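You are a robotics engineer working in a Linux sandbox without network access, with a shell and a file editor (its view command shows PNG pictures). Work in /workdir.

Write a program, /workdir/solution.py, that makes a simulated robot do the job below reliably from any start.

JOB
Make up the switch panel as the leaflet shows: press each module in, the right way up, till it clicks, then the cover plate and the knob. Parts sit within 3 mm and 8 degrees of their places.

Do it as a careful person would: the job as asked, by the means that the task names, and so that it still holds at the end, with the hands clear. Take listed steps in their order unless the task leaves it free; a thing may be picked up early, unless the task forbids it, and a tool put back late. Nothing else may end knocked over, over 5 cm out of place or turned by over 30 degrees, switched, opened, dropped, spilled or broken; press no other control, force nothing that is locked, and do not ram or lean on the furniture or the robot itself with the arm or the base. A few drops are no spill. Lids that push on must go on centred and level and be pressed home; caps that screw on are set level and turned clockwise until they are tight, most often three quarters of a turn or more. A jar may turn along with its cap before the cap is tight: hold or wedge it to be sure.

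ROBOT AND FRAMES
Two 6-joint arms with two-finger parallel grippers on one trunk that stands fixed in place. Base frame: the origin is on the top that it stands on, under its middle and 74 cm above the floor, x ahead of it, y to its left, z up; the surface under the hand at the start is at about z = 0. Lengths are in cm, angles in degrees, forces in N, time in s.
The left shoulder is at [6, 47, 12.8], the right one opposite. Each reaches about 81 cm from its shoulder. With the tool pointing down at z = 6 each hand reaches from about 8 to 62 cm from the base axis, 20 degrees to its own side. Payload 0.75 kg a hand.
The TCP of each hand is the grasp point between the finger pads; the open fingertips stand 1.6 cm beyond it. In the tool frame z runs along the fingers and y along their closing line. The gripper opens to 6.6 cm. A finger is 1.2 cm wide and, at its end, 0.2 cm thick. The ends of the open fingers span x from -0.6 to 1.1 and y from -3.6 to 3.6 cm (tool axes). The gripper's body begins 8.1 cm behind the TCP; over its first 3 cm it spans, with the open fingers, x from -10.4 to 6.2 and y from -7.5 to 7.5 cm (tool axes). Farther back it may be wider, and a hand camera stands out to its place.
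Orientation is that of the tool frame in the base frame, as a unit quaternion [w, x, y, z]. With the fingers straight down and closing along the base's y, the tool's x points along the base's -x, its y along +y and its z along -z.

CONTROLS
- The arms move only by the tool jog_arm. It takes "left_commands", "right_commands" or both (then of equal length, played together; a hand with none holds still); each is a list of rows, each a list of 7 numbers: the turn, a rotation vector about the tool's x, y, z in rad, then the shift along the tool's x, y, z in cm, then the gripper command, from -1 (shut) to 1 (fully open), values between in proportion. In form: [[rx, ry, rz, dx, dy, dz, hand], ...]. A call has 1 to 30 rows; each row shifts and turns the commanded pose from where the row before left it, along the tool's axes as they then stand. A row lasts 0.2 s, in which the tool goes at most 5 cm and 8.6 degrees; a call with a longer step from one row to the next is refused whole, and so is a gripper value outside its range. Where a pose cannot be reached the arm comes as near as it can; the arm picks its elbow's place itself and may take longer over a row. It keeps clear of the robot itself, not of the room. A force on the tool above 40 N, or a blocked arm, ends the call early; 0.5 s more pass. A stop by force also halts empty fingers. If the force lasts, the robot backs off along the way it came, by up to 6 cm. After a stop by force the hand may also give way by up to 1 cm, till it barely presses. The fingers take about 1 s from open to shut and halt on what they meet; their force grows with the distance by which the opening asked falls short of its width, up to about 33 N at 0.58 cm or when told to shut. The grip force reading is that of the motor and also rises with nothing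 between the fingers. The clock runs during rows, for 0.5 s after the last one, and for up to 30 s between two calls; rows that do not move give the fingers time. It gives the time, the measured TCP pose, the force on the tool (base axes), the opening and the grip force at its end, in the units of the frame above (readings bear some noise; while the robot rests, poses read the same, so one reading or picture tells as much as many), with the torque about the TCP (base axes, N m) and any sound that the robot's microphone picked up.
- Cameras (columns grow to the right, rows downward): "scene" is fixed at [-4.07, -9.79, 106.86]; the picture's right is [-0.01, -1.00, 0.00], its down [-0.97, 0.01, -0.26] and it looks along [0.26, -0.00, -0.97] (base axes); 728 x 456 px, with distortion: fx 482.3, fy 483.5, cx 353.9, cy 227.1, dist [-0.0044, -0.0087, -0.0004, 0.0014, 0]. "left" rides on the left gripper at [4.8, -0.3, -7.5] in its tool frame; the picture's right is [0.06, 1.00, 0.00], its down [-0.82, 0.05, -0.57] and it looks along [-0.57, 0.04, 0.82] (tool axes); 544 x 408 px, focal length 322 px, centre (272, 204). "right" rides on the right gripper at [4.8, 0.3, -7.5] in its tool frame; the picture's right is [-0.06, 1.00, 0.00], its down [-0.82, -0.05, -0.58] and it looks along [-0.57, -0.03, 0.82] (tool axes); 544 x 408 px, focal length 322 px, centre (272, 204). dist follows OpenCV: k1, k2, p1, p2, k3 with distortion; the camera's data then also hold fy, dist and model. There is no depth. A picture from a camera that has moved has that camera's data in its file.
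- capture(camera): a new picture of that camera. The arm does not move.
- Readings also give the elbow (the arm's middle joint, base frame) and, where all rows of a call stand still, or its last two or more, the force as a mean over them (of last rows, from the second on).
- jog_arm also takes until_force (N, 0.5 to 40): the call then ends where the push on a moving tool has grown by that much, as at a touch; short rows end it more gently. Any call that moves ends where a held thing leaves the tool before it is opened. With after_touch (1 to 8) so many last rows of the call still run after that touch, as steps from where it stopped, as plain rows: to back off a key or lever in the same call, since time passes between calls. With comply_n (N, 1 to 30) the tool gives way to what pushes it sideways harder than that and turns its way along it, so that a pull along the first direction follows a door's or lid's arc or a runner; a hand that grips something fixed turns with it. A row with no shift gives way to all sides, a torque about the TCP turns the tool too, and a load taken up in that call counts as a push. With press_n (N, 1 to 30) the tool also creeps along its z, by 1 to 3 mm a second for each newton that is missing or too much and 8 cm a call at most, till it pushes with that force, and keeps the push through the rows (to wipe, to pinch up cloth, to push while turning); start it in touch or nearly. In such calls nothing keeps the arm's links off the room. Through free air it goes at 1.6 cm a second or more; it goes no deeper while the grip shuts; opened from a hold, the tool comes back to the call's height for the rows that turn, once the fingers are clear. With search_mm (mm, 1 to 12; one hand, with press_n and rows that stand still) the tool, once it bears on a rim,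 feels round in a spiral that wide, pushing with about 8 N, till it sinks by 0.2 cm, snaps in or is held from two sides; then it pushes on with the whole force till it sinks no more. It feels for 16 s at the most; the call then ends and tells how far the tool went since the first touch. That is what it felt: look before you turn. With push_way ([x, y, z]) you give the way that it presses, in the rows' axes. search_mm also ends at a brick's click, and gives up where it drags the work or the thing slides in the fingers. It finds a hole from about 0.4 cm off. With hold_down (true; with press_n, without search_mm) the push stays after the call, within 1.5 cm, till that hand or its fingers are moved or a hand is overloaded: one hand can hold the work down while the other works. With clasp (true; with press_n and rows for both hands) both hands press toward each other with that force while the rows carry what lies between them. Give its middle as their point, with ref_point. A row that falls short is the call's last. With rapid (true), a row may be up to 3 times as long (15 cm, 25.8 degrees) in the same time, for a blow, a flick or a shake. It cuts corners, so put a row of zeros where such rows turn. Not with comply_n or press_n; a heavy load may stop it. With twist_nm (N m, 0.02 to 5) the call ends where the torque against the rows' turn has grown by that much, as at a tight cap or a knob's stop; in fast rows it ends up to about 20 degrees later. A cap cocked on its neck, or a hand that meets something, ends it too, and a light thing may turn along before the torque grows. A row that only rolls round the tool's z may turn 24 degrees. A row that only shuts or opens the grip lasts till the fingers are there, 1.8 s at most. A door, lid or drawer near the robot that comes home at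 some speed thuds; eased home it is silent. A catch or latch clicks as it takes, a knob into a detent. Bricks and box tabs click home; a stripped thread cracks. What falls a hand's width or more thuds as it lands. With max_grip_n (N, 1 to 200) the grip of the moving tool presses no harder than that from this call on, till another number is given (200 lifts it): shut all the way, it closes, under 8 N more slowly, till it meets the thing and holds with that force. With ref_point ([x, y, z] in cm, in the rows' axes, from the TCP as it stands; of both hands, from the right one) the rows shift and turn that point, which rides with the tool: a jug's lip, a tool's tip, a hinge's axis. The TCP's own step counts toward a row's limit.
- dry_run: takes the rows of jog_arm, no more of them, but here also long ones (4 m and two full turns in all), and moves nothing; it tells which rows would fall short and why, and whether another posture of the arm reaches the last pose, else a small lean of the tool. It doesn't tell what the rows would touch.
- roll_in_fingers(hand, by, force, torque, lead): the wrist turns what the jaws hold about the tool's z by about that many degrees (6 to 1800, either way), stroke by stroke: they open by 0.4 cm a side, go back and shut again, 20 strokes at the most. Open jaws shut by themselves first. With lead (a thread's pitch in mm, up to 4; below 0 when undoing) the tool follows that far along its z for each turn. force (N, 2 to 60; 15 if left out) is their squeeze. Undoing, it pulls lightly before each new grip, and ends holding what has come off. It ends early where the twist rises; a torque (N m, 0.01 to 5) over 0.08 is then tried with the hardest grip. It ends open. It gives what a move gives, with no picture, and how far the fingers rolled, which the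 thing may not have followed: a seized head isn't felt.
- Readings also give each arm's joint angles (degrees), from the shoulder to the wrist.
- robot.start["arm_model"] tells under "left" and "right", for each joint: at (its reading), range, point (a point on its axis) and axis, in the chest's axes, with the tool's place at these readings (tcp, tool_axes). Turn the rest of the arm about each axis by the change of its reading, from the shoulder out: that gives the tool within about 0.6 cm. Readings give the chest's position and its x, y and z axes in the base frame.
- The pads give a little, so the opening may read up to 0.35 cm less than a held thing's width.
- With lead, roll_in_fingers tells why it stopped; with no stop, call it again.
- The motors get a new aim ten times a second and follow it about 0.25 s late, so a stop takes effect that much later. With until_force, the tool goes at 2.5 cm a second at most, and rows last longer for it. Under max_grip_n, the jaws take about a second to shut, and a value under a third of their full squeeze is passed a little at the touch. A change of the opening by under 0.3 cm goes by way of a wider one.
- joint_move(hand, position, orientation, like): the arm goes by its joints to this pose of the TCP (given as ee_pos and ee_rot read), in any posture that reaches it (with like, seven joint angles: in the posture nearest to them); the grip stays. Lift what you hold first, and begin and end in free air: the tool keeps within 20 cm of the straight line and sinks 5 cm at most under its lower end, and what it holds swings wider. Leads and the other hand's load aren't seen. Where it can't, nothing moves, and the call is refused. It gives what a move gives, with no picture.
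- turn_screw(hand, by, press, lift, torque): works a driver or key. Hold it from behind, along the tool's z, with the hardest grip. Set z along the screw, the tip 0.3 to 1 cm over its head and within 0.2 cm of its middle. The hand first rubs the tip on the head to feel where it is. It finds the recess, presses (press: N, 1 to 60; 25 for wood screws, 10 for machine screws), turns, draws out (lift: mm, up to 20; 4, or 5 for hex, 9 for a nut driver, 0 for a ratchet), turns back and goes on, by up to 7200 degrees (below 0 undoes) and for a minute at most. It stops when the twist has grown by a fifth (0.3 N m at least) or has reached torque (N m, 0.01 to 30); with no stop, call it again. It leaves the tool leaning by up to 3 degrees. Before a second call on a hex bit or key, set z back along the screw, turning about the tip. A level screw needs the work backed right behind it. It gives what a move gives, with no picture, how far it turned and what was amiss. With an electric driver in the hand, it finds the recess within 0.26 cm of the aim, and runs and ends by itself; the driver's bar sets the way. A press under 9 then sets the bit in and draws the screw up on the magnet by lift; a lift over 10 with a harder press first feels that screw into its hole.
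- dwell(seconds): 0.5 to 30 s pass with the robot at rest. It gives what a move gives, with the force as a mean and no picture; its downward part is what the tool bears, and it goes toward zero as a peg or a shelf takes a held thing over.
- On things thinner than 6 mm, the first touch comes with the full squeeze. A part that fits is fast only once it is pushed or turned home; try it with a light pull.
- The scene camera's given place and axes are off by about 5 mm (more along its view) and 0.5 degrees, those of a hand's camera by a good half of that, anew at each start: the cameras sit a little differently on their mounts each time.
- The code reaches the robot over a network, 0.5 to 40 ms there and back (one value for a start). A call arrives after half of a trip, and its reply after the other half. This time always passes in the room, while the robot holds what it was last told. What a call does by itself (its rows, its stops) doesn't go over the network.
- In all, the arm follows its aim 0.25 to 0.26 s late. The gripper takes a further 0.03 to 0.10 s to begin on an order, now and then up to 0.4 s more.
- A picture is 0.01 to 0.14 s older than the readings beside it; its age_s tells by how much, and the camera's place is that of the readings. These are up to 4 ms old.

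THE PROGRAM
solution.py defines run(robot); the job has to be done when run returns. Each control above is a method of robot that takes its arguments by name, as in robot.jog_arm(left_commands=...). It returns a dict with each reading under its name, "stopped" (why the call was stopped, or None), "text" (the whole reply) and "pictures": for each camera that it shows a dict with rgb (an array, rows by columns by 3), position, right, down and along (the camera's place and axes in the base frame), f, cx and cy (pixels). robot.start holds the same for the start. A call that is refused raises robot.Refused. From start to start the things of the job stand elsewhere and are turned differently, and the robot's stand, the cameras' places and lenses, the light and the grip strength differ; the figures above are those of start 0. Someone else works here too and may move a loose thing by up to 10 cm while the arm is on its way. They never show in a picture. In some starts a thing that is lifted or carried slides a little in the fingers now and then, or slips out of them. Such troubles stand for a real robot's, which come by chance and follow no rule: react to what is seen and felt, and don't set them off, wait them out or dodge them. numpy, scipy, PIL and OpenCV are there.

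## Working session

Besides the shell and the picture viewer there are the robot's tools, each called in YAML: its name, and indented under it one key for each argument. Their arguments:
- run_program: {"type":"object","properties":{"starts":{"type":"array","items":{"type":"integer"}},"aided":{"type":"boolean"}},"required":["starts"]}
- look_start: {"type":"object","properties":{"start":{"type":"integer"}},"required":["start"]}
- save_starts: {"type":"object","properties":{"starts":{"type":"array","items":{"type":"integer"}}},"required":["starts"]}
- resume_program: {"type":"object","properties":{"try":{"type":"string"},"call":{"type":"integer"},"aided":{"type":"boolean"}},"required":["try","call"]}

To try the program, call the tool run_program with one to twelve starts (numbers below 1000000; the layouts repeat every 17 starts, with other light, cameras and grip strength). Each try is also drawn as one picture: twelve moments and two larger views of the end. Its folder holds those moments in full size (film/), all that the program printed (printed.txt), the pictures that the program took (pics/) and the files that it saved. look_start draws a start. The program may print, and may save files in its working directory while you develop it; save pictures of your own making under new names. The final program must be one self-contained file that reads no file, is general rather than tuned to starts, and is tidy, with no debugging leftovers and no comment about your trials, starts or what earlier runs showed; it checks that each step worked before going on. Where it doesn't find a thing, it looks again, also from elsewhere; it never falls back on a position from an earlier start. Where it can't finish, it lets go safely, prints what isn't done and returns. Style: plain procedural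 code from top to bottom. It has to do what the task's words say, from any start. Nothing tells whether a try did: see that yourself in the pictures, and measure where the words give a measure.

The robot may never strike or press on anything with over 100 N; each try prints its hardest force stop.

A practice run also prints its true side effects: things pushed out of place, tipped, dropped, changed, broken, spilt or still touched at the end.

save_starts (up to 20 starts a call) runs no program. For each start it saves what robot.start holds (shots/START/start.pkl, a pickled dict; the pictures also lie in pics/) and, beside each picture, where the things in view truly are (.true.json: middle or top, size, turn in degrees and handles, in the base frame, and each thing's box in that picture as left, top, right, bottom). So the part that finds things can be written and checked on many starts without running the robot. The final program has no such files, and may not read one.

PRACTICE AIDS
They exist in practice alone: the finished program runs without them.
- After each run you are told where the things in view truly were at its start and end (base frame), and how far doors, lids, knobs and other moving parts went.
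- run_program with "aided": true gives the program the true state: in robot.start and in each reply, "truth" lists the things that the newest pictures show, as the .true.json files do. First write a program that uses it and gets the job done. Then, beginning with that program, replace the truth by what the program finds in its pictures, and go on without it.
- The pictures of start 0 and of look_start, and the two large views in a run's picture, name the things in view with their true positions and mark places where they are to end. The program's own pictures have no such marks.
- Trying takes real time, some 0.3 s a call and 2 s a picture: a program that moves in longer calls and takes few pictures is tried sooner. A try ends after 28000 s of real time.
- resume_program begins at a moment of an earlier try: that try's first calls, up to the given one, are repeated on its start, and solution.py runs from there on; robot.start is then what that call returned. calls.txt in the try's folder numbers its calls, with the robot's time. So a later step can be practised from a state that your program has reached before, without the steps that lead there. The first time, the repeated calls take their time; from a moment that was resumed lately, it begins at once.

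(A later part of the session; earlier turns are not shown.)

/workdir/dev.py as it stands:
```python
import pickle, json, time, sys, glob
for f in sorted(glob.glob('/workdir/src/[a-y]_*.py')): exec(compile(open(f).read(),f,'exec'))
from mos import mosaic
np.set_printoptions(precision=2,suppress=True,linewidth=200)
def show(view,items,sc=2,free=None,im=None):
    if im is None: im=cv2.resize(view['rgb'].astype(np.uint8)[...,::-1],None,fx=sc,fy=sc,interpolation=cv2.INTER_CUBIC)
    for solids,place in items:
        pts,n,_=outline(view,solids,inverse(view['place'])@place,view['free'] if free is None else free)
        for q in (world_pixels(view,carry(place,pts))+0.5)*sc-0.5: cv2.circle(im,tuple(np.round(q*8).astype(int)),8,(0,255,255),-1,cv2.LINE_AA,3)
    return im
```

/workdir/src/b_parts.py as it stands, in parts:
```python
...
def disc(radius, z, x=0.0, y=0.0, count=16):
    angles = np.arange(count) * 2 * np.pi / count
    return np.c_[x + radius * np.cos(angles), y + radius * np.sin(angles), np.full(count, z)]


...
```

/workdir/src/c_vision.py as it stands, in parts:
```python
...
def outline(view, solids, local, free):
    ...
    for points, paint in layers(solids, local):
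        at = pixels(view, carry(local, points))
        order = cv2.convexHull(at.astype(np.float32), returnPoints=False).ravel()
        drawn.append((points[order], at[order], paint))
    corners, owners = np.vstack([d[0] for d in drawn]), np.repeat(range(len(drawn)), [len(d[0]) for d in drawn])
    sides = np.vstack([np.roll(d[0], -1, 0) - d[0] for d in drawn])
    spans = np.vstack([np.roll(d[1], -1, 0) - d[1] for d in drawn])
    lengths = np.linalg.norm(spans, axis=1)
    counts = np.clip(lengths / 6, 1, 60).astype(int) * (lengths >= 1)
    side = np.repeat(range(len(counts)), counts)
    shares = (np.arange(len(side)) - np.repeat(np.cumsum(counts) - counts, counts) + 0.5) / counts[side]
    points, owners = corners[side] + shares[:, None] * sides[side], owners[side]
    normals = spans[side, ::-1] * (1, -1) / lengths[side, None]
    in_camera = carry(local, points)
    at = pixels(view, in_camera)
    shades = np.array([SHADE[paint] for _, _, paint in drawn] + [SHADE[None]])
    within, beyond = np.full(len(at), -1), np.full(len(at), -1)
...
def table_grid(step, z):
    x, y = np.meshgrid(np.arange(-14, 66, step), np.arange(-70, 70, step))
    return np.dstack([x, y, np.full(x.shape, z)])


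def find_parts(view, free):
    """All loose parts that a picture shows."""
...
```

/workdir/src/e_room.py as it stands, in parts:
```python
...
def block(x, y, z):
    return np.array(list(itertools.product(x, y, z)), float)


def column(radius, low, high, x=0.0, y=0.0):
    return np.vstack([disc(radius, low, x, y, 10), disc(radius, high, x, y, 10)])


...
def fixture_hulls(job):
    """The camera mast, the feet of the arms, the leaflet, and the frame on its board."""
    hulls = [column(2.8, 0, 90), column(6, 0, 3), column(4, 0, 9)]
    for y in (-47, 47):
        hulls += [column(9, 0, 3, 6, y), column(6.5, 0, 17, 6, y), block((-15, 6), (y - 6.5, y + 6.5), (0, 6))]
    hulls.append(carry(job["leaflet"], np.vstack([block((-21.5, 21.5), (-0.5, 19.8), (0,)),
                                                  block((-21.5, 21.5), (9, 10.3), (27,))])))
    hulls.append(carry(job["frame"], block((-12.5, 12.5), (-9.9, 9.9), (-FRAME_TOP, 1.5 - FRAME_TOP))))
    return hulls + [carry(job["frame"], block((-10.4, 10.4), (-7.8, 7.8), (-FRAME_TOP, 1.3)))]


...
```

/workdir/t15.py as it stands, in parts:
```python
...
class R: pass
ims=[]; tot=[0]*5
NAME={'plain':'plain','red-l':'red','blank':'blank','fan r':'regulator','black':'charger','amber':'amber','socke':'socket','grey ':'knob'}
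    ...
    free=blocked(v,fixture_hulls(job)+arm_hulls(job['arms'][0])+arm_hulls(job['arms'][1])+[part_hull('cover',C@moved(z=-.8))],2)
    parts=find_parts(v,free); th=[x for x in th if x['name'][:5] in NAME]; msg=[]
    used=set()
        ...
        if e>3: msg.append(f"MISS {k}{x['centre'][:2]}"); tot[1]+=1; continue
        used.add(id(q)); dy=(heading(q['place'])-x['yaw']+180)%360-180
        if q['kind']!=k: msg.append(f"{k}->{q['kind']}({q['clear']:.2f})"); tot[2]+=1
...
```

View /workdir/v/a.png

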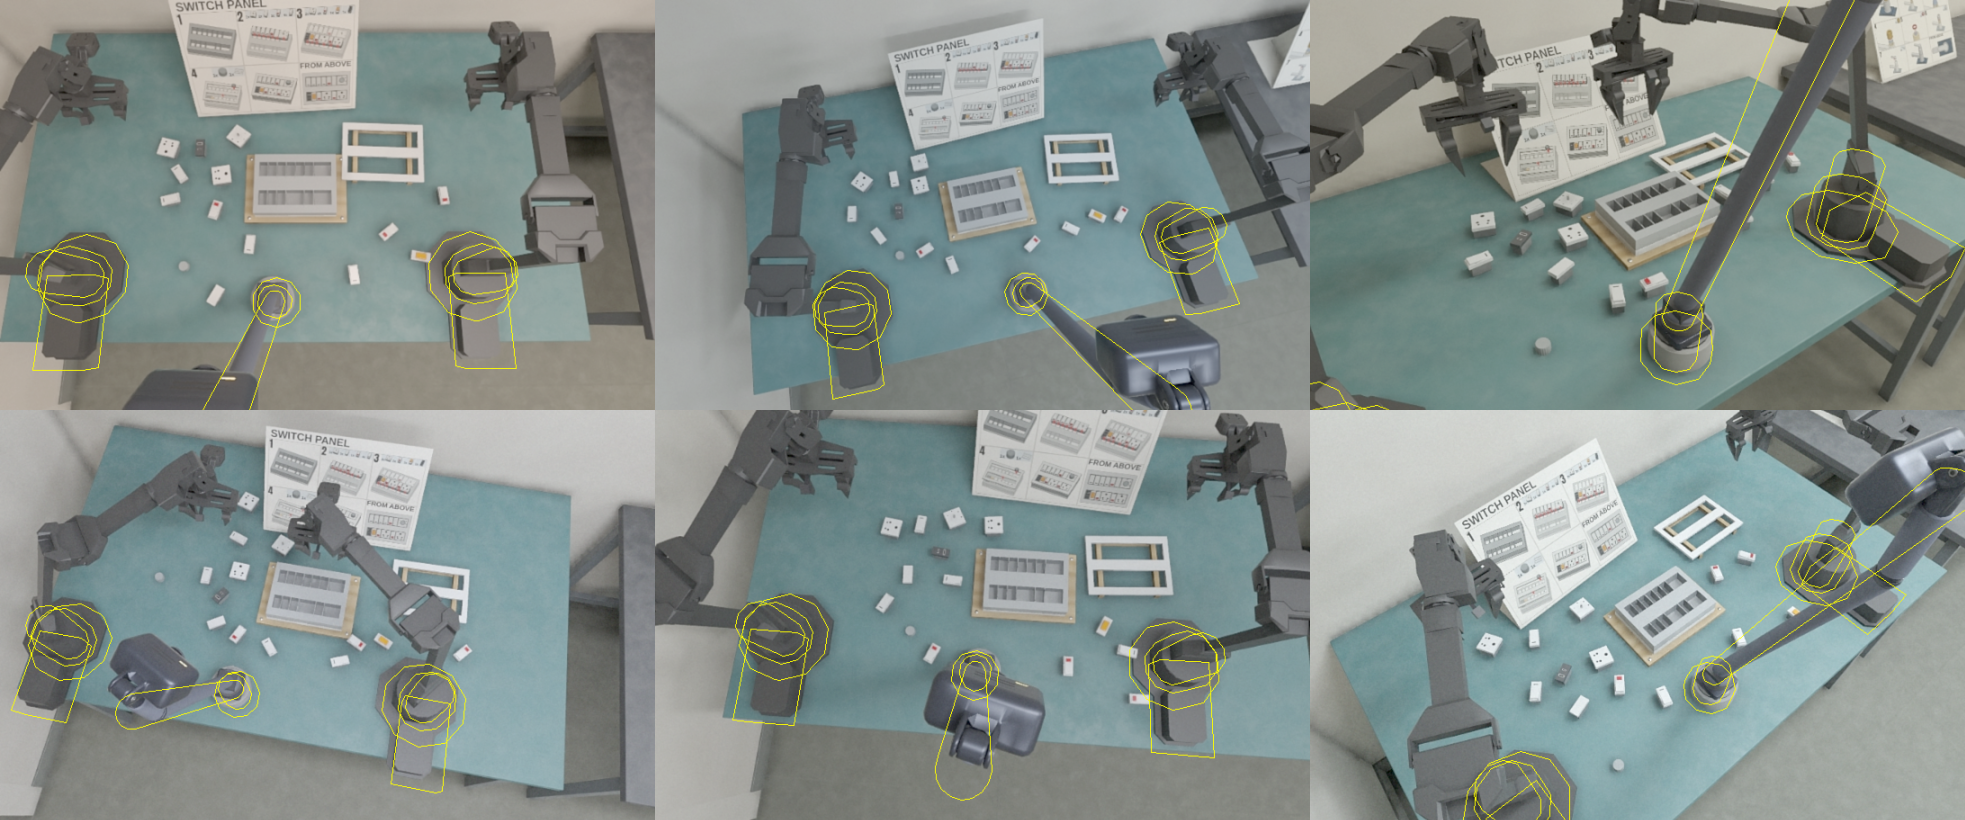

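```bash
cd /workdir && python3 - <<'EOF'
s=open('src/e_room.py').read()
s=s.replace('''    hulls = [column(2.8, 0, 90), column(6, 0, 3), column(4, 0, 9)]
    for y in (-47, 47):
        hulls += [column(9, 0, 3, 6, y), column(6.5, 0, 17, 6, y), block((-15, 6), (y - 6.5, y + 6.5), (0, 6))]
''','''    hulls = [np.vstack([disc(2.5, 7), disc(2.5, 58, -17)]), column(5.2, 0, 5), column(3.4, 0, 11),
             block((-17, -5), (-6.5, 6.5), (58, 72))]
    for y in (-47, 47):
        hulls += [column(10.2, 0, 1.8, 6, y), column(6.5, 0, 9, 6, y), column(4.5, 0, 17, 6, y),
                  block((-14.5, 6), (y - 5.5, y + 5.5), (0, 7))]
''').replace("disc(radius, low, x, y, 10), disc(radius, high, x, y, 10)","disc(radius, low, x, y, 12), disc(radius, high, x, y, 12)")
open('src/e_room.py','w').write(s)
s=open('src/c_vision.py').read()
s=s.replace("np.arange(-14, 66, step), np.arange(-70, 70, step)","np.arange(-10, 64, step), np.arange(-64, 64, step)")
open('src/c_vision.py','w').write(s)
t=open('t15.py').read()
t=t.replace("parts=find_parts(v,free);","parts=find_parts(v,free); ALL=parts; parts=[q for q in parts if q['edges']>0.3];").replace("used.add(id(q));","used.add(id(q)); ST.setdefault(k,[]).append((q['match'],q['edges'],q['clear']));").replace("ims=[]; tot","ST={}; ims=[]; tot")
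t+="\nfor k,x in ST.items(): print(k,np.percentile(x,[0,10,50],axis=0).T.tolist().__repr__() and np.percentile(x,[0,10,50],axis=0).T.ravel())\n"
open('t15.py','w').write(t)
EOF
python3 t15.py
```

```text
0 14 3.5s ['MISS blank[0.8, 13.6]', 'charger yaw-178(0.04)']
1 14 1.7s ['MISS plain[23.6, 8.8]', 'MISS plain[16.1, -32.9]', 'MISS regulator[45.0, 1.0]']
2 14 1.9s ['MISS plain[43.1, 30.2]', 'MISS red[15.5, -18.9]']
3 14 2.3s ['MISS plain[11.7, 18.4]', 'MISS red[12.6, -4.6]', 'MISS blank[24.0, 37.0]', 'MISS socket[36.5, 23.1]']
4 14 1.8s ['MISS plain[17.4, 8.0]']
5 14 1.6s ['MISS plain[25.5, -31.3]', 'MISS red[16.8, -28.0]', 'MISS amber[24.5, -41.7]', 'MISS red[27.0, -53.7]', 'EXTRA charger [14. 41.] m0.79 e0.32']
6 14 3.4s ['MISS plain[12.0, -7.4]', 'MISS plain[41.4, 7.6]', 'MISS regulator[41.6, -5.0]', 'MISS red[19.4, -57.0]', 'MISS socket[53.3, 7.5]']
7 13 1.6s ['MISS plain[48.0, 16.9]', 'MISS regulator[38.4, 5.9]', 'MISS socket[37.7, 25.6]']
8 14 1.7s ['MISS plain[7.0, -34.8]', 'MISS red[3.3, 11.4]', 'MISS red[-4.0, -37.4]', 'MISS knob[8.8, 17.4]']
9 14 3.5s ['MISS red[6.5, -11.3]', 'MISS blank[17.9, 21.0]']
10 14 2.8s ['MISS red[6.7, -35.2]', 'EXTRA charger [ 16. -43.] m0.64 e0.32']
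11 14 1.6s ['MISS socket[45.8, 40.6]']
12 14 2.6s ['MISS plain[6.5, -15.4]', 'MISS red[3.2, -8.9]']
13 14 1.9s ['MISS plain[5.2, -13.5]', 'MISS charger[23.8, 24.9]', 'MISS amber[0.7, -29.4]', 'EXTRA charger [20. 65.] m0.86 e0.30']
14 14 2.0s []
15 14 1.8s ['MISS blank[23.8, 29.6]']
16 14 1.9s ['MISS plain[21.8, -33.3]', 'MISS plain[41.4, 10.1]', 'MISS blank[23.0, 31.3]', 'MISS charger[42.7, 20.6]']
[237, 41, 0, 1, 3]
plain [0.7  0.74 0.78 0.68 0.81 0.88 0.32 0.92 2.88]
red [ 0.65  0.74  0.79  0.72  0.8   0.89  0.97  4.61 12.13]
regulator [0.77 0.81 0.84 0.77 0.77 0.85 0.24 0.53 1.2 ]
charger [0.48 0.49 0.57 0.56 0.64 0.79 0.04 0.15 0.64]
amber [0.68 0.73 0.79 0.8  0.81 0.94 4.1  4.89 8.1 ]
socket [0.76 0.81 0.84 0.58 0.75 0.85 1.26 2.71 4.8 ]
knob [0.46 0.53 0.56 0.55 0.59 0.75 1.   1.   1.  ]
blank [ 0.74  0.75  0.78  0.64  0.71  0.85  5.26  6.51 10.02]
```

```bash
cd /workdir && python3 - <<'EOF'
s=open('src/c_vision.py').read()
s=s.replace("counts = np.clip(lengths / 6, 1, 60).astype(int) * (lengths >= 1)","counts = np.clip(lengths / np.clip(lengths.sum() / 150, 2, 6), 1, 60).astype(int) * (lengths >= 1)")
open('src/c_vision.py','w').write(s)
EOF
python3 t15.py
```

```text
0 14 3.0s []
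1 14 1.9s ['MISS regulator[45.0, 1.0]']
2 14 2.2s ['MISS plain[43.1, 30.2]']
3 14 2.3s []
4 14 1.9s ['plain->blank(0.00)', 'EXTRA blank [  3. -67.] m0.60 e0.57']
5 14 1.4s ['MISS plain[25.5, -31.3]', 'MISS red[16.8, -28.0]', 'MISS amber[24.5, -41.7]', 'MISS red[27.0, -53.7]', 'EXTRA charger [14. 41.] m0.79 e0.33']
6 14 3.5s ['MISS regulator[41.6, -5.0]', 'MISS socket[53.3, 7.5]', 'EXTRA charger [-10. -56.] m0.78 e0.31', 'EXTRA charger [-10. -62.] m0.63 e0.37', 'EXTRA charger [  6. -36.] m0.66 e0.31']
7 13 1.7s ['MISS plain[48.0, 16.9]', 'MISS regulator[38.4, 5.9]', 'MISS socket[37.7, 25.6]', 'EXTRA blank [ 29. -45.] m0.47 e0.69']
8 14 1.8s ['plain->blank(0.00)', 'MISS red[3.3, 11.4]', 'red->plain(0.03)', 'MISS knob[8.8, 17.4]']
9 14 3.7s ['red->blank(0.21)']
10 14 2.9s ['red->plain(0.03)', 'EXTRA charger [ 16. -43.] m0.64 e0.31', 'EXTRA charger [-10.  37.] m0.75 e0.50', 'EXTRA charger [ 16. -49.] m0.62 e0.48']
11 14 1.9s ['socket->blank(0.00)']
12 14 2.9s ['MISS plain[6.5, -15.4]', 'MISS red[3.2, -8.9]', 'charger yaw-179(0.16)']
13 14 1.9s ['MISS charger[23.8, 24.9]', 'MISS amber[0.7, -29.4]', 'EXTRA regulator [67. 65.] m0.50 e0.32']
14 14 2.2s []
15 14 2.0s []
16 14 2.3s ['MISS plain[21.8, -33.3]', 'MISS plain[41.4, 10.1]', 'MISS charger[42.7, 20.6]']
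[237, 20, 6, 1, 10]
plain [0.7  0.74 0.78 0.7  0.8  0.88 0.   0.91 3.15]
red [ 0.65  0.75  0.8   0.77  0.83  0.93  0.03  2.82 14.92]
blank [ 0.74  0.75  0.8   0.67  0.75  0.8   2.76  4.48 10.  ]
regulator [0.77 0.81 0.84 0.69 0.7  0.84 0.17 0.54 1.78]
charger [0.48 0.49 0.57 0.63 0.66 0.8  0.14 0.22 0.92]
amber [ 0.68  0.73  0.79  0.84  0.87  0.9   4.82  5.82 10.35]
socket [0.68 0.79 0.84 0.54 0.73 0.85 0.   2.49 5.29]
knob [0.46 0.53 0.56 0.55 0.59 0.75 1.   1.   1.  ]
```

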